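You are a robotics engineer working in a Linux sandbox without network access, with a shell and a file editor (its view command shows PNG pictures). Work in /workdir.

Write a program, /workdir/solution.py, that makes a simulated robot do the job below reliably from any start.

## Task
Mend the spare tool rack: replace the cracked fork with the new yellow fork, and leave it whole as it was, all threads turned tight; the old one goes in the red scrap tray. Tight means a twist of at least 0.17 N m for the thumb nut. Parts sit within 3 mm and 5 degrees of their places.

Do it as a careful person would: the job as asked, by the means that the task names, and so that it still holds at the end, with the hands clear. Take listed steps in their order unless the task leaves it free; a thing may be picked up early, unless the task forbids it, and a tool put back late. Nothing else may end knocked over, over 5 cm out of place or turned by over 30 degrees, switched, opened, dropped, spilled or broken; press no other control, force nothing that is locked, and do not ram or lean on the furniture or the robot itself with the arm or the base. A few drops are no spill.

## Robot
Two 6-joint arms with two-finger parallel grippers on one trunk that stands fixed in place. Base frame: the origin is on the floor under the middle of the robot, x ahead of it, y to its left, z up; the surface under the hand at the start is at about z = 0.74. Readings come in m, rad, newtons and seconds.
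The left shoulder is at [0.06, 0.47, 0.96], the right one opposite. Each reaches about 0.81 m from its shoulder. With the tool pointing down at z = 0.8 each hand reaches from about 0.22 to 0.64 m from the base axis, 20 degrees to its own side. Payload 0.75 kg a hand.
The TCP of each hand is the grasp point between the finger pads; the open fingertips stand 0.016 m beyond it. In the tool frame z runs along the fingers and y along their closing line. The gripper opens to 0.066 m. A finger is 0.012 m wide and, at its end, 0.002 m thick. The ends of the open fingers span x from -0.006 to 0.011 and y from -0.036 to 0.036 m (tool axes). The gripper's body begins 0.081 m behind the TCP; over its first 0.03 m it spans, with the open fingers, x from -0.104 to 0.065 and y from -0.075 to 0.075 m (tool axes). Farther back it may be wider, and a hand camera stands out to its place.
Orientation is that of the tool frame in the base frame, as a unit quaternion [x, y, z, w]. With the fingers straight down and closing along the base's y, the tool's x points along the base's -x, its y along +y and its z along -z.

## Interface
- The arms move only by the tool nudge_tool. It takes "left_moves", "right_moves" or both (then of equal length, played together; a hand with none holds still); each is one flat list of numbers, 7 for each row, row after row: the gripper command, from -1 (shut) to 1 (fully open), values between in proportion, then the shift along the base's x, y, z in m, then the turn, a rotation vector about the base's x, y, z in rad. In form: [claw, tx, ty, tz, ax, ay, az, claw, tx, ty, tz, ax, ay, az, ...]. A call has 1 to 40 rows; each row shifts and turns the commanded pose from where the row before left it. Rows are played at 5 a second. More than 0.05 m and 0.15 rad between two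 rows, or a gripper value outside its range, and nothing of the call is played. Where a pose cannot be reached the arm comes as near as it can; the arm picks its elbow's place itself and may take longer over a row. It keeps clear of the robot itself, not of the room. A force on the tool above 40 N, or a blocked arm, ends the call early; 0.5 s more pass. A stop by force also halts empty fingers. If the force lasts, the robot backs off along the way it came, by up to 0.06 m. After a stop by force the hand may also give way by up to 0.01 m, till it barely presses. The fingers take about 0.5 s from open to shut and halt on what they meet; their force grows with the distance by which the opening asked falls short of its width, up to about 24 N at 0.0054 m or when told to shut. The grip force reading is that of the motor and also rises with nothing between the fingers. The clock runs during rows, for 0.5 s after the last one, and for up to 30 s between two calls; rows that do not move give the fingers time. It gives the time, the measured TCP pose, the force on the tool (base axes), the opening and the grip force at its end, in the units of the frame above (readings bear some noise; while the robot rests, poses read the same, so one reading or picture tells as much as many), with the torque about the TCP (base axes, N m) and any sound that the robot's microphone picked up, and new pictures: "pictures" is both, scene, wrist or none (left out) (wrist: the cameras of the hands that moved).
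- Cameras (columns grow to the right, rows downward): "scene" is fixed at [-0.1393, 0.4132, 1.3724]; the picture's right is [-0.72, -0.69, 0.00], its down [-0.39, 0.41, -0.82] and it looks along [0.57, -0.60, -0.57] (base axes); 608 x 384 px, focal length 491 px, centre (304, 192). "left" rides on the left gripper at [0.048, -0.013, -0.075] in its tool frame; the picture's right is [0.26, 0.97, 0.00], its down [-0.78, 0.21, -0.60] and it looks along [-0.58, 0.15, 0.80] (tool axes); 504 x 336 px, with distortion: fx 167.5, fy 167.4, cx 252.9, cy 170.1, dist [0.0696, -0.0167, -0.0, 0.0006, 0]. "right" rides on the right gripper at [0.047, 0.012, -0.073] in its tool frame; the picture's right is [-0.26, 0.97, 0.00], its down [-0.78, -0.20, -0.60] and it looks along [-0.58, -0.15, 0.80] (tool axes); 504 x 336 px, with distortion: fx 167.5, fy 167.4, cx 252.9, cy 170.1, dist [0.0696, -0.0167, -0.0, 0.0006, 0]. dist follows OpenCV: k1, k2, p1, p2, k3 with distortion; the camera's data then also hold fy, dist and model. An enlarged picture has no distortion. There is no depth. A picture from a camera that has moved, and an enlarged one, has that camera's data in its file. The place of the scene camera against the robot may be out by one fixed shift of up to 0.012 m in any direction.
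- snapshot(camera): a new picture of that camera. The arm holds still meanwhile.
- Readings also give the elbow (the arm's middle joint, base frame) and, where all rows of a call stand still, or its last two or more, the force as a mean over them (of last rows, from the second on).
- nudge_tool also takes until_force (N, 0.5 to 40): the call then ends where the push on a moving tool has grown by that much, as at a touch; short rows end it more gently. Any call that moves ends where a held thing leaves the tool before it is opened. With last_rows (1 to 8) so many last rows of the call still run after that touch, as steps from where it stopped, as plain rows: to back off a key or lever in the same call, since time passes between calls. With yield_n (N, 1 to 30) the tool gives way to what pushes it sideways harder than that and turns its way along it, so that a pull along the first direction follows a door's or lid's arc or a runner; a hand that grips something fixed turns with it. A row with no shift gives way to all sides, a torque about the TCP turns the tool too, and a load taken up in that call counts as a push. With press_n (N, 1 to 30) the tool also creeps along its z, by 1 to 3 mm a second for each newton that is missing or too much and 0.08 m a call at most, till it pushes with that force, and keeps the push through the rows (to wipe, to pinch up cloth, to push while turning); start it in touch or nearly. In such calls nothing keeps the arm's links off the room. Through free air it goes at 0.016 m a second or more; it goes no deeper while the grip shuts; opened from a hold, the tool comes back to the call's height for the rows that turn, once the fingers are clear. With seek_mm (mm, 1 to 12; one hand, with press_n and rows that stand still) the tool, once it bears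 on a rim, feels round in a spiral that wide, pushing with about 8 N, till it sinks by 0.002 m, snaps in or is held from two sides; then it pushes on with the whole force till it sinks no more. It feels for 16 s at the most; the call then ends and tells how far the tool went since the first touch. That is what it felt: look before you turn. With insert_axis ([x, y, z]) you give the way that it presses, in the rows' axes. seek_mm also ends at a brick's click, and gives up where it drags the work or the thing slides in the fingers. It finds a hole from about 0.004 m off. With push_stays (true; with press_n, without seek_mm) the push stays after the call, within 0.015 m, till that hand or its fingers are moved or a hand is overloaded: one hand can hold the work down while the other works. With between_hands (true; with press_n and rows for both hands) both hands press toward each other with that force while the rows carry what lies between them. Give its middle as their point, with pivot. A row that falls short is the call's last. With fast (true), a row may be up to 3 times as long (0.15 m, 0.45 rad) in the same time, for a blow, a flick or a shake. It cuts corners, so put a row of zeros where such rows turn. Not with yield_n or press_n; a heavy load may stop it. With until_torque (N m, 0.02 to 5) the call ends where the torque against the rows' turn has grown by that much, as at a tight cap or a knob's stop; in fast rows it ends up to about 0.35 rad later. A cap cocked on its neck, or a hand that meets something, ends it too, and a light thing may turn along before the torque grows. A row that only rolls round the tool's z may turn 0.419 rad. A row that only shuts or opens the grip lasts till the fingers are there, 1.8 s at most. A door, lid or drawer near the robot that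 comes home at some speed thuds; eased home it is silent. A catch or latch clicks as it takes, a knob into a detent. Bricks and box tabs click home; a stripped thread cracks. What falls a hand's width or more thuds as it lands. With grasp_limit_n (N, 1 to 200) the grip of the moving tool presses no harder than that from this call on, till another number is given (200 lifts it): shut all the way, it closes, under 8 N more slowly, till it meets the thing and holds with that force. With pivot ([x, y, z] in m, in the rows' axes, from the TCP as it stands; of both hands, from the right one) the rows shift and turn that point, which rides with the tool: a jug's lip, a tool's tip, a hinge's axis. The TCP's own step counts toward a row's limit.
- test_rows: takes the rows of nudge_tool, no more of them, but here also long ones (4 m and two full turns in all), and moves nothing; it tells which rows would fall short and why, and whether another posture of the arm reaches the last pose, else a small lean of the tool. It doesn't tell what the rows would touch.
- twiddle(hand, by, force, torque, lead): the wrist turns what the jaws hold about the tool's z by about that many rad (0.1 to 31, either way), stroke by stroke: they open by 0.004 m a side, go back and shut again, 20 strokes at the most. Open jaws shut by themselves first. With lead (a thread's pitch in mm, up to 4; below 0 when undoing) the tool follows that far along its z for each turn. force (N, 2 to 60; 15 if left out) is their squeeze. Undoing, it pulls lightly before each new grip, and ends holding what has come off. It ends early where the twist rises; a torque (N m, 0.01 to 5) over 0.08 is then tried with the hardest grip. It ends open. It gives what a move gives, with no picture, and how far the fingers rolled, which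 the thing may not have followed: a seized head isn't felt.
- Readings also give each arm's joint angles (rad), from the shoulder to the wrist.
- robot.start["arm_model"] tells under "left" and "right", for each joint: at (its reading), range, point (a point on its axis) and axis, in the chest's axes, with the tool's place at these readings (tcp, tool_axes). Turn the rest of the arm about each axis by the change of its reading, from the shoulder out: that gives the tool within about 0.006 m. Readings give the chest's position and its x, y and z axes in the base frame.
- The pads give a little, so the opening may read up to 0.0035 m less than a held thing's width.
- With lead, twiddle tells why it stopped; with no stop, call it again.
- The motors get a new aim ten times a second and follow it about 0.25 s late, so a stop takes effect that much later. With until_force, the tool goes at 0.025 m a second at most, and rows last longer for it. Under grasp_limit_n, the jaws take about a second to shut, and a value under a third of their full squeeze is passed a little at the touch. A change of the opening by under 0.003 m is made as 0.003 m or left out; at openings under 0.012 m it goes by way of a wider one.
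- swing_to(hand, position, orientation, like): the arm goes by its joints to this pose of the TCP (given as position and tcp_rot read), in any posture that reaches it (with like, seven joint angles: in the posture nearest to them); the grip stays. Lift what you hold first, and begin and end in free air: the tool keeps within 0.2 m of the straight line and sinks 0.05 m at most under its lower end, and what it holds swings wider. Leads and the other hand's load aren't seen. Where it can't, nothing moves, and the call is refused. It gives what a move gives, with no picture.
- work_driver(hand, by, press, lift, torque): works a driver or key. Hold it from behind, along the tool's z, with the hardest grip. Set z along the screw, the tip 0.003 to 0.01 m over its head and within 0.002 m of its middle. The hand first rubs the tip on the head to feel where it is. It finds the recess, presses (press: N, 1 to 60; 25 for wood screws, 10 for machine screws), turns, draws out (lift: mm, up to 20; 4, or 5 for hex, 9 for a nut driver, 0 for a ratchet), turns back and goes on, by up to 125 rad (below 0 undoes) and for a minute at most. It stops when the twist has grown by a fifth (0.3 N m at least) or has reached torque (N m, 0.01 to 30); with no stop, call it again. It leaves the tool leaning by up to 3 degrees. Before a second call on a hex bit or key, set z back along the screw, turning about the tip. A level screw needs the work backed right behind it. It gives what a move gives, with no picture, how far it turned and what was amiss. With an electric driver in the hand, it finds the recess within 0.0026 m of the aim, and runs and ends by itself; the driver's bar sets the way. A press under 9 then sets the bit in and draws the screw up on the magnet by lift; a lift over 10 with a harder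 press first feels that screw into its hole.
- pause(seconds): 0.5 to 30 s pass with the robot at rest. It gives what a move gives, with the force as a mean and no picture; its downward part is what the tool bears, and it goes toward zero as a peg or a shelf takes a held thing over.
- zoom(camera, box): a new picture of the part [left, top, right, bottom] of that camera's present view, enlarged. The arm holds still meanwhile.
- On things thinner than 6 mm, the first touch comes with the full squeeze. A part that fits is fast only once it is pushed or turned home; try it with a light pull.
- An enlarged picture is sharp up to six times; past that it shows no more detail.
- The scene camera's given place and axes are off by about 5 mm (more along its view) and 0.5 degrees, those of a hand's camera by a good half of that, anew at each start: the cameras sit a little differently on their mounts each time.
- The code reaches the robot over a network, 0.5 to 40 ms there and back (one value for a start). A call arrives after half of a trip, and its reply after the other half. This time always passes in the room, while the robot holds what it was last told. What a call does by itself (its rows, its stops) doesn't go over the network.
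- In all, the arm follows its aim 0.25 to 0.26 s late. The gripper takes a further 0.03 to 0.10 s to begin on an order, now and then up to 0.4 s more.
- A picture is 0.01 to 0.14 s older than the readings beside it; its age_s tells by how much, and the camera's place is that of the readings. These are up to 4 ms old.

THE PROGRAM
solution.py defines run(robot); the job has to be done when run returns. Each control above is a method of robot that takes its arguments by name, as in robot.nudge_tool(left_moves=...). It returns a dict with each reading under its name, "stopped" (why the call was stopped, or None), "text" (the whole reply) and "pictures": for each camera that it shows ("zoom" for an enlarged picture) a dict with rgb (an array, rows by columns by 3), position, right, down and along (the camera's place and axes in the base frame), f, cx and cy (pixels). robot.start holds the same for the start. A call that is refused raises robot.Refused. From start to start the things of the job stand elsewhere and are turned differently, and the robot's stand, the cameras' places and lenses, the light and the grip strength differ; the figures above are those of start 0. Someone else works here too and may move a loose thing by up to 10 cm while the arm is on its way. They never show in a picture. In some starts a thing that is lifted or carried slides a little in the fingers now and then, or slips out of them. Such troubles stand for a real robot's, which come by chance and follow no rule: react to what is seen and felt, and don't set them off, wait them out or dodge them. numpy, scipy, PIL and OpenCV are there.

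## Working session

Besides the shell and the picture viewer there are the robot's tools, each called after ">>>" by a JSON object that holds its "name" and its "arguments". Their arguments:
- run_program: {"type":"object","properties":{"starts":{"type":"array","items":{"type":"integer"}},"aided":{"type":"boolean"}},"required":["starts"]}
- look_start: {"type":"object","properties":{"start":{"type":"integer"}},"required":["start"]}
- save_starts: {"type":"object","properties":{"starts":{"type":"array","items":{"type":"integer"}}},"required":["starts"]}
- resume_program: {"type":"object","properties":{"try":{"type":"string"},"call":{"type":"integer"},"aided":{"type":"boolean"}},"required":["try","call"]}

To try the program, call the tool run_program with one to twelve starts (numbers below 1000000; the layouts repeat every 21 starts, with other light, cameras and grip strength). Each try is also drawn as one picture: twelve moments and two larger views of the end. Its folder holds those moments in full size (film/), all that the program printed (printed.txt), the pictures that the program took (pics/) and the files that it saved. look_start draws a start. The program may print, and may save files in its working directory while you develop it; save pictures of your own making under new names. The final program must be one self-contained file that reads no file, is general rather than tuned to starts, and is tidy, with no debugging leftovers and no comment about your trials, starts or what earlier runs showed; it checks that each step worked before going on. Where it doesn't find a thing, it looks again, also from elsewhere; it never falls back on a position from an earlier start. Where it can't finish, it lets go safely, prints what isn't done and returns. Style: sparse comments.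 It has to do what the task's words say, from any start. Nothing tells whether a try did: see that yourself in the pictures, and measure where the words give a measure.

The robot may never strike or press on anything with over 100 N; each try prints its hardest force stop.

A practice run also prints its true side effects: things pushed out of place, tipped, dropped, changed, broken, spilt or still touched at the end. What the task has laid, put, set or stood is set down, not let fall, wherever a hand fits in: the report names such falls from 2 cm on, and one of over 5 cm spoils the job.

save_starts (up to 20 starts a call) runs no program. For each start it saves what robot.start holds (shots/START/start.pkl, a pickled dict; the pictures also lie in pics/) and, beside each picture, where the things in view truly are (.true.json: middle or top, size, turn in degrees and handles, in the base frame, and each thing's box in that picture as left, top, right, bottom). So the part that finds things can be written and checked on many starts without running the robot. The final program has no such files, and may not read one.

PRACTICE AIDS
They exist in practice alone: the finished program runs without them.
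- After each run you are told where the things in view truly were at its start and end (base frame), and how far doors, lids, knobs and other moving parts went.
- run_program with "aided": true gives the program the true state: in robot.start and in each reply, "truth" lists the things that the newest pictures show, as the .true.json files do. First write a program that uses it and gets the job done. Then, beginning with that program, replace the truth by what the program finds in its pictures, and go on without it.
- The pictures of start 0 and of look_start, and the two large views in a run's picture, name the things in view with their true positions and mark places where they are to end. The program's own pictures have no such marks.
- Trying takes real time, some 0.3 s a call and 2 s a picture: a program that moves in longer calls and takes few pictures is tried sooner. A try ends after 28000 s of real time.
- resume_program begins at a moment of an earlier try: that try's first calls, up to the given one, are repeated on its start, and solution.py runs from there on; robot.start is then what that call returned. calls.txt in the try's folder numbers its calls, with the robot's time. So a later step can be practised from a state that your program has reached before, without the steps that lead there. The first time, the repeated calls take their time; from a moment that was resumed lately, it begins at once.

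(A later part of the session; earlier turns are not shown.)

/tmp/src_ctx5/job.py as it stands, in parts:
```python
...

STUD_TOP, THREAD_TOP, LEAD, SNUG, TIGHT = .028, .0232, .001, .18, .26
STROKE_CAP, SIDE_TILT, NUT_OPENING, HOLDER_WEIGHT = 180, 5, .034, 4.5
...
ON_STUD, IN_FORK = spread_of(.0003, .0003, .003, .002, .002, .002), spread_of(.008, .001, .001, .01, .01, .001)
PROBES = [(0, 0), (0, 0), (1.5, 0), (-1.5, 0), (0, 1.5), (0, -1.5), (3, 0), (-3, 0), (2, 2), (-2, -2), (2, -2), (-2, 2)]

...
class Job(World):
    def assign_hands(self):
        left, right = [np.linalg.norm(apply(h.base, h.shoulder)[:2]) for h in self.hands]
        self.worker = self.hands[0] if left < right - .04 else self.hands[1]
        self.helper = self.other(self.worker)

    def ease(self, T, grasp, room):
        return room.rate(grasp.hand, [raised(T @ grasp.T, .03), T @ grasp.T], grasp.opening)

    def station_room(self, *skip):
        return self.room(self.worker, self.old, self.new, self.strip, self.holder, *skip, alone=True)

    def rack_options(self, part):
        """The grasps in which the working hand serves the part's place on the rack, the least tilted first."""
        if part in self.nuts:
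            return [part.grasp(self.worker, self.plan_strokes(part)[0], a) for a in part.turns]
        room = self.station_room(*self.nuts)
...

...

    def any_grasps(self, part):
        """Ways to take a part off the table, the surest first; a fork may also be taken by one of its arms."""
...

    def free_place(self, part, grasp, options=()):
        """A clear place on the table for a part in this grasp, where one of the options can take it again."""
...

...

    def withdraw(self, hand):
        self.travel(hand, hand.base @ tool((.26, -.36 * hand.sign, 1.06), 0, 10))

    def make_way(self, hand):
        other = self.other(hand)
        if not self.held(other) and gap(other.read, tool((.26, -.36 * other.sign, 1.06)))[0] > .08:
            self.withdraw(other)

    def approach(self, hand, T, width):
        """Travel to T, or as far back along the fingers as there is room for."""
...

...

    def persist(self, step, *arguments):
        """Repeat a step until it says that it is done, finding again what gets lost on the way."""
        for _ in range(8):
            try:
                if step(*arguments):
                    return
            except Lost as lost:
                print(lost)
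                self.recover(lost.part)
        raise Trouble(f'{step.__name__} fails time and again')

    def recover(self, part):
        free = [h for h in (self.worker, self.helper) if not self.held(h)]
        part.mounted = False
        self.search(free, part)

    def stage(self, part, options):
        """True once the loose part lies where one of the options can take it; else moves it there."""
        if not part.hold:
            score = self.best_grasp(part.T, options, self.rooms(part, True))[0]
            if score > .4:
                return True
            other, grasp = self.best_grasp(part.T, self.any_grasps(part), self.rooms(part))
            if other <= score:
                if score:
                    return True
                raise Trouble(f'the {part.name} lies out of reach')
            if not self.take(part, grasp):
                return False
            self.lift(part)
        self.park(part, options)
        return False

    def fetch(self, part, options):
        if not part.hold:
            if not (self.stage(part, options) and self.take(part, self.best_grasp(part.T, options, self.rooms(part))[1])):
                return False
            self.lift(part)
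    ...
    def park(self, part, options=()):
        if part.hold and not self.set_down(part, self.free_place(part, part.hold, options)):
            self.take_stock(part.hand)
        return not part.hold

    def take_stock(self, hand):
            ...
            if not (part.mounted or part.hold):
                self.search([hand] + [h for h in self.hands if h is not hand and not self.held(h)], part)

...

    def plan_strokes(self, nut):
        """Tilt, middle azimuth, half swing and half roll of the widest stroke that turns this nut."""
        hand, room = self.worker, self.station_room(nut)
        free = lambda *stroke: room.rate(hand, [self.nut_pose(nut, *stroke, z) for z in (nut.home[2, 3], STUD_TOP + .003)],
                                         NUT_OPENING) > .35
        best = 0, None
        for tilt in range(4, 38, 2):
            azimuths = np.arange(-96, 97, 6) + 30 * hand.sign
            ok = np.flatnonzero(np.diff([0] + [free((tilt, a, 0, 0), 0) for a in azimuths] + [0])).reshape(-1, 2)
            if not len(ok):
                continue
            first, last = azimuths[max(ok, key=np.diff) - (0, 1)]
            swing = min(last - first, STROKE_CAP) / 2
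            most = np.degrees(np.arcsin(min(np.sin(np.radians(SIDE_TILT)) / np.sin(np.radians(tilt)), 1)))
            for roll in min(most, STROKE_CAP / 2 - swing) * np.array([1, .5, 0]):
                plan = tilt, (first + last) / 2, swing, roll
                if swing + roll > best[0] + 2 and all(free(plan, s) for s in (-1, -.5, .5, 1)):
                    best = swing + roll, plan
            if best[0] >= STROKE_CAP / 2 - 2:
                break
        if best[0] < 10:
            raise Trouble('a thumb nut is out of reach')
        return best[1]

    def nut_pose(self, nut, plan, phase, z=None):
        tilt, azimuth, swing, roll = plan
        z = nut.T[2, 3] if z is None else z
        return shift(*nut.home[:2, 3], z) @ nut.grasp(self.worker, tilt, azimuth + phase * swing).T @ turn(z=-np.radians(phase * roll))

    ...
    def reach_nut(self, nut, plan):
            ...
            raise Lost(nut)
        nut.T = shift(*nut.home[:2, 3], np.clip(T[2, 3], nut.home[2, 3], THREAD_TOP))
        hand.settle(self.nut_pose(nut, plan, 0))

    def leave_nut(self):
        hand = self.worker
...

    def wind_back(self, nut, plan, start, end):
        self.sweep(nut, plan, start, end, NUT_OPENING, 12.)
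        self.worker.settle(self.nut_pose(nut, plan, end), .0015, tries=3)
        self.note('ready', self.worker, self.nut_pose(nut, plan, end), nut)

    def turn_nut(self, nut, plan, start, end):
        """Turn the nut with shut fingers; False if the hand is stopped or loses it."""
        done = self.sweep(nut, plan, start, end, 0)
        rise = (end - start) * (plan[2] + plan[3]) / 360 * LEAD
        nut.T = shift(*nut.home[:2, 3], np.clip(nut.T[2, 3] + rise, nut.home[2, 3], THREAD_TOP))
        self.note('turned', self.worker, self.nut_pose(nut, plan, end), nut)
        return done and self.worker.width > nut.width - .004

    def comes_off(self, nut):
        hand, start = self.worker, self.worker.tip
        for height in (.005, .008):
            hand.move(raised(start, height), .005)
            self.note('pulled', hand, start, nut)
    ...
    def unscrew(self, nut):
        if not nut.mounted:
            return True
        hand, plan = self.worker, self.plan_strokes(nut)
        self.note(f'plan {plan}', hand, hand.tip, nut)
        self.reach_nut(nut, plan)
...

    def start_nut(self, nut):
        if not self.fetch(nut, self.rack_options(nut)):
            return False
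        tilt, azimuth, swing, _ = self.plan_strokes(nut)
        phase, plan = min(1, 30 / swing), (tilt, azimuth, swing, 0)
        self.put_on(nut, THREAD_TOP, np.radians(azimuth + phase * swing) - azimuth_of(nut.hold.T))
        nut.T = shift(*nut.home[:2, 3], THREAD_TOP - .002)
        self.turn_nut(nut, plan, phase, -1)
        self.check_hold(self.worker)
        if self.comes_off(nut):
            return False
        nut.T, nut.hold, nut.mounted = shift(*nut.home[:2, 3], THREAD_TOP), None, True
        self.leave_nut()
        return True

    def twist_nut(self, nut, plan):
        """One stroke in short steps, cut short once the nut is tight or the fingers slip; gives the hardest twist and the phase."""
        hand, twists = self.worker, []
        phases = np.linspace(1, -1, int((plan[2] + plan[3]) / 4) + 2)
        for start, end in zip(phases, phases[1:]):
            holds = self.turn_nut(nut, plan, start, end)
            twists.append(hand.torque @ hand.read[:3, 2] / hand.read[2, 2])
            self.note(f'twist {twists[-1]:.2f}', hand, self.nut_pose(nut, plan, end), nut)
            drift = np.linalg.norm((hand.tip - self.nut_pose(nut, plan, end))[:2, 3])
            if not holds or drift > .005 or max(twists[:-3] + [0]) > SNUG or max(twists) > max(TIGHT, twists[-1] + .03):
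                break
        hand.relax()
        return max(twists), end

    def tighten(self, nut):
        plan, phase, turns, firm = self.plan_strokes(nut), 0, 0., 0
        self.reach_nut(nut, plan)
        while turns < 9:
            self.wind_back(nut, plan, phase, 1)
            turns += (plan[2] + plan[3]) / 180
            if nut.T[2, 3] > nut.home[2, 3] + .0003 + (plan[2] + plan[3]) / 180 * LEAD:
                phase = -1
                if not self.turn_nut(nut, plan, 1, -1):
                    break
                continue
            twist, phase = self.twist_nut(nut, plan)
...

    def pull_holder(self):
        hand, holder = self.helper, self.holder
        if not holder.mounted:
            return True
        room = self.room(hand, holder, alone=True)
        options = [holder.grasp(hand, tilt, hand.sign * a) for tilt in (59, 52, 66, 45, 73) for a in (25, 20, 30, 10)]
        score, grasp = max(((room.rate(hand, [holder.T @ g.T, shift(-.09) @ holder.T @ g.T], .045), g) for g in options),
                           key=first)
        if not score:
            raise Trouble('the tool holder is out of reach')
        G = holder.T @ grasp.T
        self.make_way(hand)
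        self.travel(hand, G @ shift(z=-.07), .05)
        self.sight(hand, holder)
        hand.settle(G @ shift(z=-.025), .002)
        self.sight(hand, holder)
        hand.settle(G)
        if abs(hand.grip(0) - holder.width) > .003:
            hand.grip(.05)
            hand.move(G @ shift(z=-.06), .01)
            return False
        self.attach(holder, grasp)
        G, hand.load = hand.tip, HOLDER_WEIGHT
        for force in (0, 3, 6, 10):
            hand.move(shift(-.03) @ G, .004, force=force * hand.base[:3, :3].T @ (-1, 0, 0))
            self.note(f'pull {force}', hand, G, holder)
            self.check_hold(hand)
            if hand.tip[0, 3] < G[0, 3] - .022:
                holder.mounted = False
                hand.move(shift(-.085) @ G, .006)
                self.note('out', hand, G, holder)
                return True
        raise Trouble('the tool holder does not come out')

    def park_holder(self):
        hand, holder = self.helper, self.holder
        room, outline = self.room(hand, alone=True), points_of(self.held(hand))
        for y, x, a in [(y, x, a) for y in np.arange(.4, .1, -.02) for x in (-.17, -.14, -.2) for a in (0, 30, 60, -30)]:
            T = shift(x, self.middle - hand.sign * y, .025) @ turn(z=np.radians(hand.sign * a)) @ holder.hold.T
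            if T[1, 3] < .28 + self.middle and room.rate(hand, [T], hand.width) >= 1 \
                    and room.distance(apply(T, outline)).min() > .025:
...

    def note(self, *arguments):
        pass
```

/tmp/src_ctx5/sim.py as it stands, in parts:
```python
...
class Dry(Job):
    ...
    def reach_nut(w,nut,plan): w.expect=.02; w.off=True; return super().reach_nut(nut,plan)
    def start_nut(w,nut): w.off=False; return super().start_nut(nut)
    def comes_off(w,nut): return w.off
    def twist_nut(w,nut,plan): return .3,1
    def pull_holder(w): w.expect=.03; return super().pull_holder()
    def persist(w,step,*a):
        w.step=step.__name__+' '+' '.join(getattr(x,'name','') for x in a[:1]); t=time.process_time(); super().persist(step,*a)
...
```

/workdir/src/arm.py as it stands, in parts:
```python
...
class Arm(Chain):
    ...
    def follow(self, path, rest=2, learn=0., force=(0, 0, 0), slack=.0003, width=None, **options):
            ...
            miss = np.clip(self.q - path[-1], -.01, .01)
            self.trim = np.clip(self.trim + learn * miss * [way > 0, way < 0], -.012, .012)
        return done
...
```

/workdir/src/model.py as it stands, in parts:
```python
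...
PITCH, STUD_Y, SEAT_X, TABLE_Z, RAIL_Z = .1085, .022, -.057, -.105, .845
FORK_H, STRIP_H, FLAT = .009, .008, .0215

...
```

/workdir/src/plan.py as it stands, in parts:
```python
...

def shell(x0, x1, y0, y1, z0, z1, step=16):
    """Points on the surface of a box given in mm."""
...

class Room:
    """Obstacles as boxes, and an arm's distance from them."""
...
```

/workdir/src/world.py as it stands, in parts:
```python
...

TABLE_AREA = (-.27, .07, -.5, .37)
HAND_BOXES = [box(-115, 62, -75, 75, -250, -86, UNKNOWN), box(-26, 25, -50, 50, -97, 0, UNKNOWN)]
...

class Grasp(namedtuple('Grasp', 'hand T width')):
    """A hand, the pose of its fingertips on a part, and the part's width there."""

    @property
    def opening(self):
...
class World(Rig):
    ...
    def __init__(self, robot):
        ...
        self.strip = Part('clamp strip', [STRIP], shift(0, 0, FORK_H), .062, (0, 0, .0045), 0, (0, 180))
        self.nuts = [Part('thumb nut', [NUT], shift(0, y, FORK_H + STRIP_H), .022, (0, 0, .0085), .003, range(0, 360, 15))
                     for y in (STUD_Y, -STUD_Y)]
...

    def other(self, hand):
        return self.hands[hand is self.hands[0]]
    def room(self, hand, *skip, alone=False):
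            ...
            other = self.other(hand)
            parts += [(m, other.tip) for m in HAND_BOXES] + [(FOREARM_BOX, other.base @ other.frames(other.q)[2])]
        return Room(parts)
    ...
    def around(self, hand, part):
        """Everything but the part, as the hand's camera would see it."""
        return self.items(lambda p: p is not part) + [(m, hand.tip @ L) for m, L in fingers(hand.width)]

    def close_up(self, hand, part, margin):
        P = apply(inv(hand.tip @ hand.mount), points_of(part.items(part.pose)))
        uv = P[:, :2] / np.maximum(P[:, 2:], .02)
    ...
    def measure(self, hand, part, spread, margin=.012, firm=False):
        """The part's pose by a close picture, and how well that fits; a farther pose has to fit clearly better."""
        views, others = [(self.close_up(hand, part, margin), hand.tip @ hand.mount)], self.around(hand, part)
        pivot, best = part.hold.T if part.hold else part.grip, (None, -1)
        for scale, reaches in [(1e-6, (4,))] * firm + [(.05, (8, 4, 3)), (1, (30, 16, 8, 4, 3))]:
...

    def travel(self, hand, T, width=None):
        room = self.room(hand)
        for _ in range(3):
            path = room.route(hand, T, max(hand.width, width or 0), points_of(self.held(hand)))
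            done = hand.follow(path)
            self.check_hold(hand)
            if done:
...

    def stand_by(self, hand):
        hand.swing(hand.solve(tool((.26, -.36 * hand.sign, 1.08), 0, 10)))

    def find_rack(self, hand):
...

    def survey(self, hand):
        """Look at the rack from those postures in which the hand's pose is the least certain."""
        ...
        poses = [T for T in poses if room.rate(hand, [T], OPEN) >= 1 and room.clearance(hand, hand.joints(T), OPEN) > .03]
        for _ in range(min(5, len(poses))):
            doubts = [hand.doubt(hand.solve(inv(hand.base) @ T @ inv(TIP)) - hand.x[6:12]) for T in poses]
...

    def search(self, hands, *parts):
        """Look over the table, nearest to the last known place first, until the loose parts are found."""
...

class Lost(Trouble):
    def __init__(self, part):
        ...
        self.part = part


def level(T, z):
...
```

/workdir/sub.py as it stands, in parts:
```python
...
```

```bash
cd /workdir; export OMP_NUM_THREADS=1
cat > /tmp/e.py <<'E'
from sub import *
# ---- plan
rep('plan','def shell','class Room','''def shell(mesh, step=.018):
    """Points on the surface of a mesh's bounding box."""
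    low, high = mesh.verts.min(0), mesh.verts.max(0)
    P = np.stack(np.meshgrid(*[np.linspace(a, b, int((b - a) / step) + 2) for a, b in zip(low, high)]), -1).reshape(-1, 3)
    return P[((P == low) | (P == high)).any(1)]


def points_of(parts):
    return np.concatenate([np.zeros((0, 3))] + [apply(L, shell(m)) for m, L in parts])


BODY_BOXES = [box(*size, UNKNOWN) for size in ((-25, 31, -75, 75, -124, -97), (-115, -25, -24, 24, -166, -108),
                                                (31, 62, -26, 26, -116, -86), (-35, 35, -35, 35, -250, -124))]
BODY = np.concatenate([shell(m, step) for m, step in zip(BODY_BOXES, (.016, .02, .012, .03))])
JAWS, FOREARM_BOX = box(-26, 25, -50, 50, -97, 0, UNKNOWN), box(-30, 330, -35, 35, -35, 35, UNKNOWN)
FINGER_POINTS = np.concatenate([shell(box(*size, UNKNOWN), step) for size, step in (
    ((-10, 7, 1, 9, -15.1, -15), .016), ((-16, 10, 3, 16, -30.1, -30), .016), ((-26, 25, 4, 27, -97, -54), .022))])
# The instruction board behind the rack and the neighbouring job to its right.
KEEP_OUT = [(box(0, 100, -220, 220, -130, 350, UNKNOWN), shift(.076) @ turn(y=.48)),
            (box(55, 200, -220, 220, -105, -40, UNKNOWN), np.eye(4)),
            (box(-250, 300, -900, -470, -105, 30, UNKNOWN), np.eye(4))]
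PLATFORM = box(-300, 185, -800, 800, 0, 835, UNKNOWN)


''')
sub('arm','-.012, .012)','-.018, .018)')
# ---- world
rep('world','TABLE_AREA =','\n\n\nclass Grasp','TABLE_AREA = (-.27, .11, -.5, .37)')
sub('world','(0, 0, .0085), .003,','(0, 0, .009), .002,')
sub('world','''            parts += [(m, other.tip) for m in HAND_BOXES] + [(FOREARM_BOX, other.base @ other.frames(other.q)[2])]''',
'''            parts += [(m, other.tip) for m in BODY_BOXES + [JAWS]] + [(FOREARM_BOX, other.base @ other.frames(other.q)[2])]''')
sub('world','''        return self.items(lambda p: p is not part) + [(m, hand.tip @ L) for m, L in fingers(hand.width)]''',
'''        hands = [hand] + [part.hand] * (part.hand is self.other(hand))
        return self.items(lambda p: p is not part) + [(m, h.tip @ L) for h in hands for m, L in fingers(h.width)]''')
sub('world','''    def close_up(self, hand, part, margin):
        P = apply(inv(hand.tip @ hand.mount), points_of(part.items(part.pose)))''','''    def close_up(self, hand, items, margin):
        P = apply(inv(hand.tip @ hand.mount), points_of(items))''')
sub('world','''        views, others = [(self.close_up(hand, part, margin), hand.tip @ hand.mount)], self.around(hand, part)
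''','''        views = [(self.close_up(hand, part.items(part.pose), margin), hand.tip @ hand.mount)]
        others = self.around(hand, part)
''')
sub('world','''    def travel(self, hand, T, width=None):
        room = self.room(hand)
        for _ in range(3):
            path = room.route(hand, T, max(hand.width, width or 0), points_of(self.held(hand)))
            done = hand.follow(path)
''','''    def travel(self, hand, T, width=None):
        for _ in range(3):
            load = points_of(self.held(hand))
            path = self.room(hand).route(hand, T, max(hand.width, width or 0), load)
            done = hand.follow(joint_path([hand.q] + path, .016) if len(load) else path)
''')
sub('world','''    def stand_by(self, hand):
        hand.swing(hand.solve(tool((.26, -.36 * hand.sign, 1.08), 0, 10)))
''','''    def withdraw(self, hand):
        self.travel(hand, hand.base @ stand_by(hand))

    def make_way(self, hand):
        other = self.other(hand)
        if not self.held(other) and gap(other.read, stand_by(other))[0] > .08:
            self.withdraw(other)
''')
rep('world','    def search(self','\n\n\nclass Lost','''    def look_for(self, hands, part, place):
        """Look for a part from above a place on the table."""
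        rooms = {hand: self.room(hand, alone=not self.held(self.other(hand))) for hand in hands}
        for tilt, azimuth, hand in product((0, 10, 20, 30, 40), (0, 30, 60), hands):
            T = tool((*place, TABLE_Z), azimuth * hand.sign, tilt) @ shift(z=-.22 / np.cos(np.radians(tilt)))
            if rooms[hand].rate(hand, [T], OPEN) > .7:
                self.make_way(hand)
                self.travel(hand, T, None if self.held(hand) else OPEN)
                return self.spot(hand, part, hand.look(FULL))
        return False

    def search(self, hands, part):
        """Look over the table, at the last known place first, until a loose part is found."""
        near = np.array([-.17, self.middle]) if part.T is None else part.T[:2, 3]
        places, part.T = [np.clip(near, (-.19, -.42), (0, .3))], None
        for xs, y0 in (((-.17, -.04), -.36), ((-.22, -.1, .02), -.28)):
            grid = [(x, y + self.middle) for x in xs for y in np.arange(y0, .33, .16) if x < -.09 or abs(y) > .16]
            places += sorted(grid, key=lambda p: np.linalg.norm(p - near))
        for place in places:
            if self.look_for(hands, part, place):
                if part is self.tray:
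                    self.look_for(hands, part, part.T[:2, 3])
                return
        raise Trouble(f'the {part.name} is not to be seen')''')
sub('world','''def level(T, z):''','''def stand_by(hand):
    return tool((.26, -.36 * hand.sign, 1.07), 0, 10)


def level(T, z):''')
# ---- job
rep('job','STUD_TOP, THREAD_TOP','PROBES =','''STUD_TOP, THREAD_TOP, LEAD, TIGHT = .028, .0232, .001, .25
# The fingers settle on the nut's ribs, so it turns by whole notches (degrees).
NOTCH, SIDE_TILT, NUT_OPENING, HOLDER_WEIGHT = 45, 5, .034, 4.5
LOOSE, IN_HAND = spread_of(.005, .005, .003, .015, .015, .06), spread_of(.003, .001, .003, .05, .1, .03)
ON_STUD, IN_FORK = spread_of(.0003, .0003, .003, .002, .002, .002), spread_of(.008, .001, .001, .01, .01, .001)
HANGING = spread_of(.005, .005, .004, .04, .04, .001)
''')
rep('job','    def assign_hands','    def ease','''    def assign_hands(self):
        left, right = [self.lever(hand, shift()) for hand in self.hands]
        self.worker = self.hands[0] if left < right - .04 else self.hands[1]
        self.helper = self.other(self.worker)
        self.strokes = {nut: self.plan_strokes(nut) for nut in self.nuts}

    def lever(self, hand, T):
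        return np.linalg.norm((apply(twist(hand.x[:6]) @ hand.base, hand.shoulder) - T[:3, 3])[:2])

    def free_hands(self):
        return [hand for hand in (self.worker, self.helper) if not self.held(hand)]

''')
sub('job','self.plan_strokes(part)[0], a)','self.strokes[part][0], a)')
rep('job','    def any_grasps','    def free_place','''    def any_grasps(self, part, hands):
        """Ways to take a part off the table, the surest first; a fork may also be taken by one of its arms."""
        tilts = 12, 0, 24, -15, 36, -30, 46
        if part not in (self.old, self.new):
            return [part.grasp(hand, tilt, a) for tilt in tilts for a in part.turns for hand in hands]
        leans = [tool((0, 0, 0), a, tilt) for tilt in tilts for a in (0, 180)]
        arms = [[(shift(-.054 + .014 * min(L[0, 2], 0), y, .005) @ turn(x=s * side) @ L, .013) for L in leans
                 for y in (-.0255, .0255) for s in (-1, 1)[:1 + (side > 0)]] for side in (0, .25, .45)]
        across = [(shift(x, 0, .0045) @ L, part.width) for L in leans for x in (-.01, -.035, .015)]
        return [Grasp(hand, *way) for way in arms[0] + across + arms[1] + arms[2] for hand in hands]

''')
rep('job','    def withdraw','    def approach','')
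sub('job','''        except Lost as lost:
                print(lost)
                self.recover(lost.part)
''','''        except Lost as lost:
                print(lost)
                self.recover(lost.part)
''')
rep('job','    def persist','    def stage','''    def persist(self, step, *arguments):
        """Repeat a step until it says that it is done, finding again what gets lost on the way."""
        setbacks = 0
        for _ in range(10):
            try:
                if step(*arguments):
                    return
            except Lost as lost:
                print(lost)
                self.recover(lost.part)
            except Trouble as trouble:
                setbacks += 1
                if setbacks > 2:
                    raise
                print(trouble)
                self.regroup()
        raise Trouble(f'{step.__name__} fails time and again')

    def recover(self, part):
        if part is self.holder:
            raise Trouble('the tool holder is lost')
        part.mounted = False
        if not self.free_hands():
            self.park(self.in_hand(self.worker))
        self.search(self.free_hands(), part)

    def regroup(self):
        """Take the working hand off the work and find the rack anew."""
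        hand, part = self.worker, self.in_hand(self.worker)
        if part is self.holder:
            return
        if part and part.mounted:
            self.release(part)
        hand.move(hand.tip @ shift(z=-.04), .008)
        self.survey(hand, 2)

''')
sub('world','''    def other(self, hand):''','''    def in_hand(self, hand):
        return next((p for p in self.parts if p.hand is hand), None)

    def other(self, hand):''')
sub('world','def survey(self, hand):','def survey(self, hand, count):')
sub('world','range(min(5, len(poses)))','range(min(count, len(poses)))')
sub('job','self.any_grasps(part), self.rooms(part))','self.any_grasps(part, self.free_hands()), self.rooms(part))')
sub('job','''        if part.hold and not self.set_down(part, self.free_place(part, part.hold, options)):
            self.take_stock(part.hand)
''','''        if part.hold and not self.set_down(part, self.free_place(part, part.hold, options)):
            self.take_stock(part.hand)
''')
sub('job','''[hand] + [h for h in self.hands if h is not hand and not self.held(h)]''','self.free_hands() or [hand]')
rep('job','    def plan_strokes','    def nut_pose','''    def plan_strokes(self, nut):
        """Tilt, middle azimuth, half swing and half roll of the stroke that turns this nut by the most notches."""
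        hand, room = self.worker, self.station_room(nut)

        def free(stroke, phase, bend):
            poses = [self.nut_pose(nut, stroke, phase, z) for z in (nut.home[2, 3], STUD_TOP + .003)]
            return room.rate(hand, poses, NUT_OPENING) > .35 and hand.joints(poses[0])[2] > LIMITS[2, 0] + bend

        azimuths = np.arange(-96, 97, 6) + 30 * hand.sign
        for bend in (.28, .18, .07):
            best = 0, None
            for tilt in range(4, 42, 2):
                ok = np.flatnonzero(np.diff([0] + [free((tilt, a, 0, 0), 0, bend) for a in azimuths] + [0])).reshape(-1, 2)
                if not len(ok) or best[0] == 4:
                    continue
                low, high = azimuths[max(ok, key=np.diff) - (0, 1)]
                most = np.degrees(np.arcsin(min(np.sin(np.radians(SIDE_TILT)) / np.sin(np.radians(tilt)), 1)))
                for notches in range(best[0] + 1, 5):
                    swing = min(high - low, notches * NOTCH) / 2
                    plan = tilt, (low + high) / 2, swing, notches * NOTCH / 2 - swing
                    if swing >= 15 and plan[3] <= most and all(free(plan, s, bend) for s in (-1, -.5, .5, 1)):
                        best = notches, plan
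            if best[0]:
                return best[1]
        raise Trouble('a thumb nut is out of reach')

''')
sub('job','''        nut.T = shift(*nut.home[:2, 3], np.clip(T[2, 3], nut.home[2, 3], THREAD_TOP))
        hand.settle''','''        self.screw(nut, np.clip(nut.T[2, 3], T[2, 3] - .0015, T[2, 3] + .0015))
        hand.settle''')
sub('job','''    def leave_nut''','''    def screw(self, nut, z):
        nut.T = shift(*nut.home[:2, 3], np.clip(z, nut.home[2, 3], THREAD_TOP))

    def leave_nut''')
rep('job','    def wind_back','    def comes_off','''    def wind_back(self, nut, plan, start, end):
        """Go back with open fingers; True if the hand ends at the right height."""
        hand, T = self.worker, self.nut_pose(nut, plan, end)
        self.sweep(nut, plan, start, end, NUT_OPENING, 12.)
        hand.settle(T, .0015, tries=3)
        hand.settle(T, .003, tries=4)
        self.note('ready', hand, T, nut)
        return abs(hand.tip[2, 3] - T[2, 3]) < .003

    def turn_nut(self, nut, plan, start, end):
        """Turn the nut with shut fingers; False if the hand is stopped or loses it."""
        done = self.sweep(nut, plan, start, end, 0)
        self.screw(nut, nut.T[2, 3] + round((end - start) * (plan[2] + plan[3]) / NOTCH) * NOTCH / 360 * LEAD)
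        self.note('turned', self.worker, self.nut_pose(nut, plan, end), nut)
        return done and self.worker.width > nut.width - .004

''')
sub('job','''        hand, plan = self.worker, self.plan_strokes(nut)
        self.note(f'plan''','''        hand, plan = self.worker, self.strokes[nut]
        self.note(f'plan''')
sub('job','''        if not nut.mounted:
            return True
        hand, plan''','''        if not nut.mounted:
            return True
        hand, plan''')
rep('job','    def start_nut','    def pull_holder','''    def start_nut(self, nut):
        if nut.mounted:
            return True
        if not self.fetch(nut, self.rack_options(nut)):
            return False
        tilt, azimuth, swing, _ = self.strokes[nut]
        phase, plan = min(1, 30 / swing), (tilt, azimuth, swing, 0)
        self.put_on(nut, THREAD_TOP, np.radians(azimuth + phase * swing) - azimuth_of(nut.hold.T))
        self.screw(nut, THREAD_TOP - .002)
        self.turn_nut(nut, plan, phase, -1)
        self.check_hold(self.worker)
        if self.comes_off(nut):
            return False
        self.screw(nut, THREAD_TOP - (phase + 1) * swing / 360 * LEAD)
        nut.hold, nut.mounted = None, True
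        self.leave_nut()
        return True

    def twist_nut(self, nut, plan):
        """One stroke in short steps, cut short once the twist is past its peak; gives that twist and the phase."""
        hand, peak = self.worker, 0.
        phases = np.linspace(1, -1, int(plan[2] / 3) + 1)
        for start, end in zip(phases, phases[1:]):
            holds = self.turn_nut(nut, plan, start, end)
            now = hand.torque @ hand.read[:3, 2] / hand.read[2, 2]
            peak = max(peak, now)
            self.note(f'twist {now:.2f}', hand, self.nut_pose(nut, plan, end), nut)
            drift = np.linalg.norm((hand.tip - self.nut_pose(nut, plan, end))[:2, 3])
            if not holds or drift > .005 or peak > 1.5 * TIGHT or peak > max(TIGHT, now + .04):
                break
        hand.relax()
        return peak, end

    def tighten(self, nut):
        if not self.start_nut(nut):
            return False
        plan, phase, firm = self.strokes[nut], 0, 0
        self.reach_nut(nut, plan)
        while nut.T[2, 3] - (plan[2] + plan[3]) / 180 * LEAD > nut.home[2, 3] + .0004:
            self.wind_back(nut, plan, phase, 1)
            if not self.turn_nut(nut, plan, 1, -1):
                self.leave_nut()
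                return False
            phase = -1
        # The twist reads true only while the hand swings about the stud without rolling.
        short = plan[0], plan[1], min(plan[2], 24), 0
        phase *= plan[2] / short[2]
        for _ in range(20):
            level_grip = self.wind_back(nut, short, phase, 1)
            peak, phase = self.twist_nut(nut, short)
            self.note('true', self.worker, self.worker.tip, nut)
            firm = firm + level_grip if peak > TIGHT else 0
            if firm == 3 or self.worker.width < nut.width - .004:
                break
        self.leave_nut()
        return firm == 3

''')
rep('job','    def pull_holder','    def note','''    def pull_holder(self):
        hand, holder = self.worker, self.holder
        if not holder.mounted:
            return True
        room = self.room(hand, holder, alone=True)
        options = [holder.grasp(hand, tilt, hand.sign * a) for tilt in (59, 52, 66, 45) for a in (25, 20, 30, 10, 0, 40)]
        score, self.low_grasp = max(((room.rate(hand, [holder.T @ g.T, shift(-.09) @ holder.T @ g.T], .045), g)
                                     for g in options), key=first)
        if not score:
            raise Trouble('the tool holder is out of reach')
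        if not holder.hold:
            G = holder.T @ self.low_grasp.T
            self.make_way(hand)
            self.travel(hand, G @ shift(z=-.07), .05)
            self.sight_rack(hand)
            hand.settle(G @ shift(z=-.025), .002)
            self.sight_rack(hand)
            hand.settle(G)
            if not self.grip_holder(self.low_grasp):
                return False
            self.attach(holder, self.low_grasp)
        G, hand.load = holder.home @ holder.hold.T, HOLDER_WEIGHT
        for force in (0, 3, 6, 10):
            hand.move(shift(-.03) @ G, .004, force=force * hand.base[:3, :3].T @ (-1, 0, 0))
            self.note(f'pull {force}', hand, G, holder)
            self.check_hold(hand)
            if hand.tip[0, 3] < G[0, 3] - .022:
                holder.mounted = False
                hand.move(shift(-.085) @ G, .006)
                self.note('out', hand, G, holder)
                return True
        raise Trouble('the tool holder does not come out')

    def grip_holder(self, grasp):
        hand = grasp.hand
        if abs(hand.grip(0) - grasp.width) < .0035:
            return True
        hand.grip(grasp.opening)
        hand.move(hand.tip @ shift(z=-.06), .01)
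        return False

    def glide(self, hand, T):
        """The straight joint path that carries the holder upright to T, or None."""
        path = [hand.joints(G) for G in hand.line(T @ self.holder.hold.T, .008)]
        if any(q is None for q in path) or abs(np.diff([hand.q] + path, axis=0)).max() > .2:
            return None
        room, load = self.room(hand), points_of(self.held(hand))
        if all(room.clearance(hand, q, hand.width, load) > .008 for q in path[len(path) // 4:]):
            return path

    def offer_holder(self):
        """Bring the holder to where the other hand can bear it."""
        hand, helper = self.worker, self.helper
        places = [shift(x, -helper.sign * y, .01) @ turn(z=np.radians(hand.sign * a))
                  for y in np.arange(0, .25, .03) for x in (-.17, -.2) for a in (0, 20, -20, 40, 60)]
        for T in sorted(places, key=lambda T: round(max(self.lever(helper, T), .54), 2)):
            path = self.glide(hand, T)
            if path:
                done = hand.follow(path)
                self.check_hold(hand)
                self.inspect(self.holder)
                return done
        raise Trouble('there is no room to hand the tool holder over')

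    def knob_grasp(self):
        hand, T = self.helper, self.holder.pose
        room = self.room(hand, self.holder)
        inward = apply(hand.base, hand.shoulder) - T[:3, 3]
        azimuth = np.degrees(np.arctan2(-inward[1], -inward[0]))
        options = [inv(T) @ tool(apply(T, (0, 0, KNOB_Z)), azimuth + a * hand.sign, tilt) @ shift(z=.009)
                   for tilt in (30, 38, 22) for a in (0, 20, -20, 40, -40)]
        score, G = max(((room.rate(hand, [T @ G, T @ G @ shift(z=-.06)], .04), G) for G in options), key=first)
        if not score:
            raise Trouble('the other hand does not reach the tool holder')
        return Grasp(hand, G, .0105)

    def hand_over(self, hand):
        holder, giver = self.holder, self.other(hand)
        if holder.hand is hand:
            return True
        grasp = self.low_grasp if hand is self.worker else self.knob_grasp()
        self.travel(hand, holder.pose @ grasp.T @ shift(z=-.06), grasp.opening + .008)
        self.look(hand)
        for back in (.025, 0):
            self.check_hold(giver)
            T, share = self.measure(hand, holder, HANGING)
            if share < .45:
                raise Trouble(f'the {hand.name} camera does not make out the tool holder')
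            hand.settle(T @ grasp.T @ shift(z=-back), .0012)
        self.note('true at', hand, T @ grasp.T, holder)
        if not self.grip_holder(grasp):
            return False
        self.note('true gripped', hand, T @ grasp.T, holder)
        giver.load, hand.load = 0., HOLDER_WEIGHT
        hand.relax()
        self.release(holder)
        holder.T = T
        self.attach(holder, grasp)
        self.meeting = hand.tip
        giver.grip(giver.width + .008)
        giver.move(giver.tip @ shift(z=-.07), .008)
        self.check_hold(hand)
        self.note('true handed', hand, T @ grasp.T, holder)
        return True

    def hold_aside(self):
        hand = self.helper
        room, load = self.room(hand, alone=True), points_of(self.held(hand))
        places = [shift(x, self.middle - hand.sign * y, .02) for y in np.arange(.4, .1, -.02) for x in (-.17, -.2, -.14)]
        for place in sorted(places, key=lambda T: round(max(self.lever(hand, T), .55), 2)):
            T = shift(*(place - self.holder.pose)[:3, 3]) @ hand.tip
            if place[1, 3] < .29 + self.middle and room.rate(hand, [T], hand.width) >= 1 \\
                    and room.distance(apply(T, load)).min() > .02:
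                self.travel(hand, T)
                self.note('parked', hand, T, self.holder)
                return True
        raise Trouble('there is no room to hold the tool holder aside')

    def bring_holder(self):
        if self.holder.hand is self.helper:
            self.make_way(self.helper)
            self.travel(self.helper, self.meeting)
        return self.hand_over(self.worker)

    def hang_holder(self):
        """Slide the holder between the fork's prongs until they bear it."""
        hand, holder = self.worker, self.holder
        at = lambda x, z=0.: shift(x, 0, .0015 + z) @ holder.hold.T
        self.make_way(hand)
        self.inspect(holder, False)
        hand.move(at(-.15, .005), .008)
        self.note('true', hand, at(-.15, .005), holder)
        for z in np.array([0, 0, 0, 1, -1, 0, 1, -1, 2, -2, 3, -3]) * MM:
            hand.settle(at(-.125, z), .002)
            self.check_hold(hand)
            self.sight_rack(hand)
            self.inspect(holder)
            hand.settle(at(-.11, z), .0006)
            self.note('true before', hand, at(-.11, z), holder)
            for x in (-.1, -.091, -.083):
                hand.move(at(x, z), .004)
                self.check_hold(hand)
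                self.note(f'true {x}', hand, at(x, z), holder)
            self.inspect(holder)
            if holder.pose[0, 3] > -.09 and abs(holder.pose[2, 3]) < .004 and holder.pose[2, 2] > .99:
                hand.load = 0.
                self.release(holder)
                holder.T = shift(holder.T[0, 3])
                hand.grip(.05)
                hand.move(hand.tip @ shift(z=-.06), .008)
                self.note('true back', hand, hand.tip, holder)
                return True
            hand.move(at(-.125, z), .004)
        raise Trouble('the tool holder does not go between the prongs')

    def push_holder(self):
        """Push the holder past the fork's noses with two fingertips on its flange."""
        hand, holder = self.worker, self.holder
        at = lambda x: tool((x - FLAT, 0, .0105), 0, 58)
        x, force = holder.T[0, 3] - .006, 0
        self.travel(hand, at(x) @ shift(z=-.035), .012)
        self.sight_rack(hand)
        hand.settle(at(x), .001)
        for _ in range(40):
            hand.move(at(x + .0025), .003, force=force * hand.base[:3, :3].T @ (1, 0, 0))
            self.note(f'true push {force}', hand, at(x), holder)
            x, force = hand.tip[0, 3] + FLAT, force + 1.5 * (hand.tip[0, 3] + FLAT < x + .001)
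            if force > 28 or x > SEAT_X - .003:
                break
        hand.relax()
        holder.T = shift(min(x, SEAT_X))
        hand.move(hand.tip @ shift(z=-.03), .005)

    def holder_yaw(self, hand):
        """How far the holder is turned, by the straight edge that the flat gives to the top of its flange."""
        view = self.close_up(hand, [(HOLDER[1], self.holder.T)], .004)
        r, y = np.meshgrid(np.arange(FLAT - .003, FLAT + .003, .0002), np.linspace(-.009, .009, 37))
        strip, back, edge = np.stack([-r, y, np.full_like(r, .012)], -1), inv(hand.tip @ hand.mount) @ self.holder.T, {}
        for a in np.arange(-50, 50.1, .5):
            uv = view.project(apply(back @ turn(z=np.radians(a)), strip))
            profile = map_coordinates(view.bright, uv.T[::-1], order=1, mode='nearest').mean(1)
            edge[a] = (profile[:-2] - profile[2:]).max()
        return max(edge, key=edge.get)

    def seat_holder(self):
        """True once the holder is seen in its seat and turned as it was; else pushes it home or turns it."""
        hand, holder = self.worker, self.holder
        room = self.room(hand, holder, alone=True)
        at = lambda tilt, azimuth, back=0.: tool(apply(holder.T, (0, 0, .04)), azimuth, tilt) @ shift(z=.004 - back)
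        tilt, azimuth = max(product((25, 32, 40), np.array([15, 30, 0]) * hand.sign), key=lambda way: room.rate(
            hand, [at(way[0], way[1] + a, back) for a in (-15, 15) for back in (0, .05)], .04))
        self.make_way(hand)
        self.travel(hand, at(tilt, azimuth, .05), .04)
        self.sight_rack(hand)
        T, share = self.measure(hand, holder, IN_FORK)
        if share < .5:
            raise Trouble('the tool holder is not seen in the fork')
        holder.T = shift(*T[:2, 3])
        if holder.T[0, 3] < SEAT_X - .002:
            self.push_holder()
            return False
        yaw = self.holder_yaw(hand)
        self.note(f'true yaw {yaw}', hand, hand.tip, holder)
        holder.mounted = abs(yaw) < 2.2
        if not holder.mounted:
            half = np.clip(yaw / 2, -15, 15)
            hand.move(at(tilt, azimuth + half, .02), .008)
            hand.settle(at(tilt, azimuth + half))
            hand.grip(0)
            hand.move(at(tilt, azimuth - half), .001)
            hand.relax()
            hand.grip(.04)
            hand.move(at(tilt, azimuth - half, .05), .008)
        return holder.mounted

    def tray_place(self, grasp, room=None):
        room = room or self.room(grasp.hand, self.old, alone=True)
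        middle = shift(-points_of(self.old.items())[:, 0].mean())
        places = [self.tray.T @ shift(z=.002) @ turn(z=np.radians(a + b)) @ middle for b in (0, 10, -10) for a in (0, 180)]
        return max(((self.ease(T, grasp, room), T) for T in places), key=first)

    def tray_options(self, hands):
        rooms = {hand: self.room(hand, self.old, alone=True) for hand in hands}
        return [g for g in self.any_grasps(self.old, hands)[:70 * len(hands)] if self.tray_place(g, rooms[g.hand])[0] > .6]

    def scrapped(self):
        corners = apply(inv(self.tray.T) @ self.old.pose, OLD_FORK.verts)
        return not self.old.hold and (abs(corners[:, :2]) < (.079, .061)).all()

    def discard(self):
        old, tray = self.old, self.tray
        if self.scrapped():
            return True
        if not old.hold and not self.fetch(old, self.tray_options(self.free_hands())):
            return False
        hand = old.hand
        score, T = self.tray_place(old.hold)
        if not score:
            self.park(old, self.tray_options(self.hands))
            return False
        self.make_way(hand)
        self.travel(hand, raised(self.aim(old, T), .05))
        self.sight(hand, tray)
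        if not self.set_down(old, self.tray_place(old.hold)[1]):
            raise Lost(tray)
        self.search([hand], tray)
        return self.scrapped()

    def put_away(self):
        """Take the cracked fork to the tray, or else to the table until a hand that reaches the tray is free."""
        if self.old.hold and self.tray_place(self.old.hold)[0] > .5:
            return self.discard()
        return self.park(self.old, self.tray_options(self.hands))

    def prepare(self):
        for hand in self.hands:
            hand.swing(hand.solve(stand_by(hand)))
        for hand in self.hands:
            self.find_rack(hand)
            self.survey(hand, 5)
            self.withdraw(hand)
        self.assign_hands()
        for part in (self.tray, self.new):
            self.search(self.free_hands(), part)

    def mend(self):
        self.prepare()
        self.persist(self.stage, self.new, self.rack_options(self.new))
        self.persist(self.pull_holder)
        self.persist(self.offer_holder)
        self.persist(self.hand_over, self.helper)
        self.persist(self.hold_aside)
        for nut in self.nuts:
            self.persist(self.unscrew, nut)
            self.persist(self.park, nut, self.rack_options(nut))
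        self.persist(self.dismount, self.strip)
        self.persist(self.park, self.strip, self.rack_options(self.strip))
        self.persist(self.dismount, self.old)
        self.persist(self.put_away)
        self.persist(self.mount, self.new)
        self.persist(self.mount, self.strip)
        for nut in self.nuts:
            self.persist(self.tighten, nut)
        self.persist(self.bring_holder)
        self.persist(self.hang_holder)
        self.persist(self.seat_holder)
        self.persist(self.discard)
        for hand in self.hands:
            self.withdraw(hand)

''')
sub('model','FORK_H, STRIP_H, FLAT = .009, .008, .0215','FORK_H, STRIP_H, FLAT, KNOB_Z = .009, .008, .0215, .0776')
# sim
sub('src/sim.py','''    def pull_holder(w): w.expect=.03; return super().pull_holder()
''','''    def grip_holder(w,g): w.expect=g.width; return super().grip_holder(g)
    def hand_over(w,hand):
        r=super().hand_over(hand); w.log.append('meet(%d,%d) L%.2f q4 %.1f'%(*w.holder.pose[:2,3]*1000,w.lever(hand,w.holder.pose),hand.q[4])); return r
    def hold_aside(w):
        r=super().hold_aside(); w.log.append('aside(%d,%d) L%.2f'%(*w.holder.pose[:2,3]*1000,w.lever(w.helper,w.holder.pose))); return r
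    def holder_yaw(w,hand): w.yaws=getattr(w,'yaws',0)+1; return 30 if w.yaws==1 else 0
    def look_for(w,hands,part,place):
        T=w.tray0 if part is w.tray else w.where[part]; r=super().look_for(hands,part,place); part.T=T; return r
    def search(w,hands,part): w.tray0=w.tray.T; w.where={part:part.T}; super().search(hands,part)
    def regroup(w): raise
''')
E
PYTHONPATH=. python3 /tmp/e.py && (python3 src/sim.py 0 5 7 16 > /tmp/s1.txt 2>&1 & python3 src/sim.py 1 6 15 17 > /tmp/s2.txt 2>&1; wait; cat /tmp/s1.txt /tmp/s2.txt)
```

```text
0 right ok cpu 15 worst 10.5 stage new fork l:new (-126,-112) meet(-169,0) L0.52 q4 0.9 aside(-170,279) L0.30 (-205,-120) (-205,0) r:clamp (-205,-200) r:cracked (-134,-283) r:new r:clamp r:thumb r:thumb meet(-169,0) L0.53 q4 0.8
5 left ok cpu 25 worst 15.4 mount clamp strip meet(-170,-120) L0.54 q4 0.9 aside(-169,-400) L0.33 (-185,79) (-185,139) l:clamp (-145,179) l:cracked (-76,235) l:new l:clamp l:thumb l:thumb meet(-170,-119) L0.56 q4 0.7 l:cracked (-178,76) r:cracked (-60,-276)
7 right ok cpu 14 worst 6.1 mount new fork l:new (-193,24) meet(-200,0) L0.53 q4 0.9 aside(-170,279) L0.34 (-185,-80) (-145,-120) r:clamp (-185,-160) r:cracked (-60,-289) r:new r:clamp r:thumb r:thumb meet(-200,0) L0.54 q4 0.7
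the other hand does not reach the tool holder
16 left FAIL in hand_over right: the other hand does not reach the tool holder cpu 5 worst 4.8 stage new fork l:new (-158,-56)
1 left ok cpu 20 worst 9.1 put_away  meet(-169,-89) L0.54 q4 0.9 aside(-169,-400) L0.29 (-185,79) (-185,139) l:clamp (-145,39) l:cracked (-127,-60) l:new l:clamp l:thumb l:thumb meet(-169,-89) L0.51 q4 0.8 r:cracked (-59,-283)
6 right ok cpu 23 worst 12.3 bring_holder  l:new (-171,-36) meet(-169,89) L0.53 q4 0.9 aside(-170,280) L0.37 (-185,-100) (-185,-160) r:clamp (-105,-180) r:cracked (-133,-276) r:new r:clamp r:thumb r:thumb meet(-170,89) L0.52 q4 0.8
there is no free way
15 left FAIL in stage new fork: there is no free way cpu 6 worst 16.5 stage new fork l:new (-182,19)
17 right ok cpu 18 worst 11.0 bring_holder  l:new (-136,-64) meet(-169,29) L0.54 q4 0.9 aside(-169,279) L0.33 (-205,-120) (-165,-160) r:clamp (-185,59) r:cracked (-59,-283) r:new r:clamp r:thumb r:thumb meet(-169,29) L0.51 q4 0.8
```

```bash
cd /workdir; export OMP_NUM_THREADS=1; cat > /tmp/t10.py <<'E'
import sys; sys.path.insert(0,'src')
from sim import *
def go(s):
    w=make(s,Dry); w.setup()
    try: w.mend()
    except Trouble as e: print(traceback.format_exc()[-900:])
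    for h in w.hands: print(h.name,fmt(h.tip),h.q,h.width,'clear',w.room(h).clearance(h,h.q,h.width)*1000)
    print(fmt(w.holder.pose),fmt(w.new.pose),w.log)
    return w
w=go(16); print(w.lever(w.helper,w.holder.pose))
w=go(15)
E
python3 /tmp/t10.py
```

```text
the other hand does not reach the tool holder
ep,*a)
                                                                                                   ~~~~~~~~~~~~~~~^^^^^^^^^
  File "/workdir/src/job.py", line 235, in persist
    self.regroup()
    ~~~~~~~~~~~~^^
  File "/workdir/src/job.py", line 225, in persist
    if step(*arguments):
       ~~~~^^^^^^^^^^^^
  File "/workdir/src/sim.py", line 38, in hand_over
    r=super().hand_over(hand); w.log.append('meet(%d,%d) L%.2f q4 %.1f'%(*w.holder.pose[:2,3]*1000,w.lever(hand,w.holder.pose),hand.q[4])); return r
  File "/workdir/src/job.py", line 575, in hand_over
    grasp = self.low_grasp if hand is self.worker else self.knob_grasp()
                                                       ~~~~~~~~~~~~~~~^^
  File "/workdir/src/job.py", line 568, in knob_grasp
    raise Trouble('the other hand does not reach the tool holder')
arm.Trouble: the other hand does not reach the tool holder

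left [-196.9 -241.4   28.9] [ 26.3 118.7 -14.9] [ 1.3  1.   0.9 -1.   1.5  1.9] 0.03 clear 88.513824
right [-535.7 -391.6  218.7] [ 65.3 157.7  -5.7] [ 0.6 -0.5  2.  -0.1  1.5  0.6] 0.066 clear 209.54349
[-200. -240.   10.] [-0.  0. -0.] [-158.5  -56.8 -105. ] [  0.   0. -80.] ['l:new', '(-158,-56)']
0.5617562290455256
there is no free way
^^^^^^^^^^^^^^^^^^^^^^^^^^^^^^^^^^^^^^^^^^^^
  File "/workdir/src/sim.py", line 30, in set_down
    def set_down(w,part,T): w.floor=T[2,3]; w.log.append('(%d,%d)'%tuple(T[:2,3]*1000)); return super().set_down(part,T)
                                                                                                ~~~~~~~~~~~~~~~~^^^^^^^^
  File "/workdir/src/job.py", line 204, in set_down
    self.travel(hand, raised(self.aim(part, T), clear))
    ~~~~~~~~~~~^^^^^^^^^^^^^^^^^^^^^^^^^^^^^^^^^^^^^^^^
  File "/workdir/src/sim.py", line 18, in travel
    room=w.room(hand); ex=points_of(w.held(hand)); wd=max(hand.width,width or 0); path=room.route(hand,T,wd,ex)
                                                                                       ~~~~~~~~~~^^^^^^^^^^^^^^
  File "/workdir/src/plan.py", line 89, in route
    raise Trouble('there is no free way')
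arm.Trouble: there is no free way

left [-82.5  61.9 -88. ] [-16.4 133.2   6.9] [ 1.2  0.7  1.8 -1.1  0.9  2.3] 0.013 clear 15.697991
right [-205.2 -413.   218.7] [  0. 170.   0.] [ 0.6 -0.5  2.  -0.1  1.5  0.6] 0.066 clear 266.30273
[-57.   0.   0.] [0. 0. 0.] [-138.5   21.6  -93. ] [  -0.   -0. -166.] ['l:new', '(-182,19)']
```

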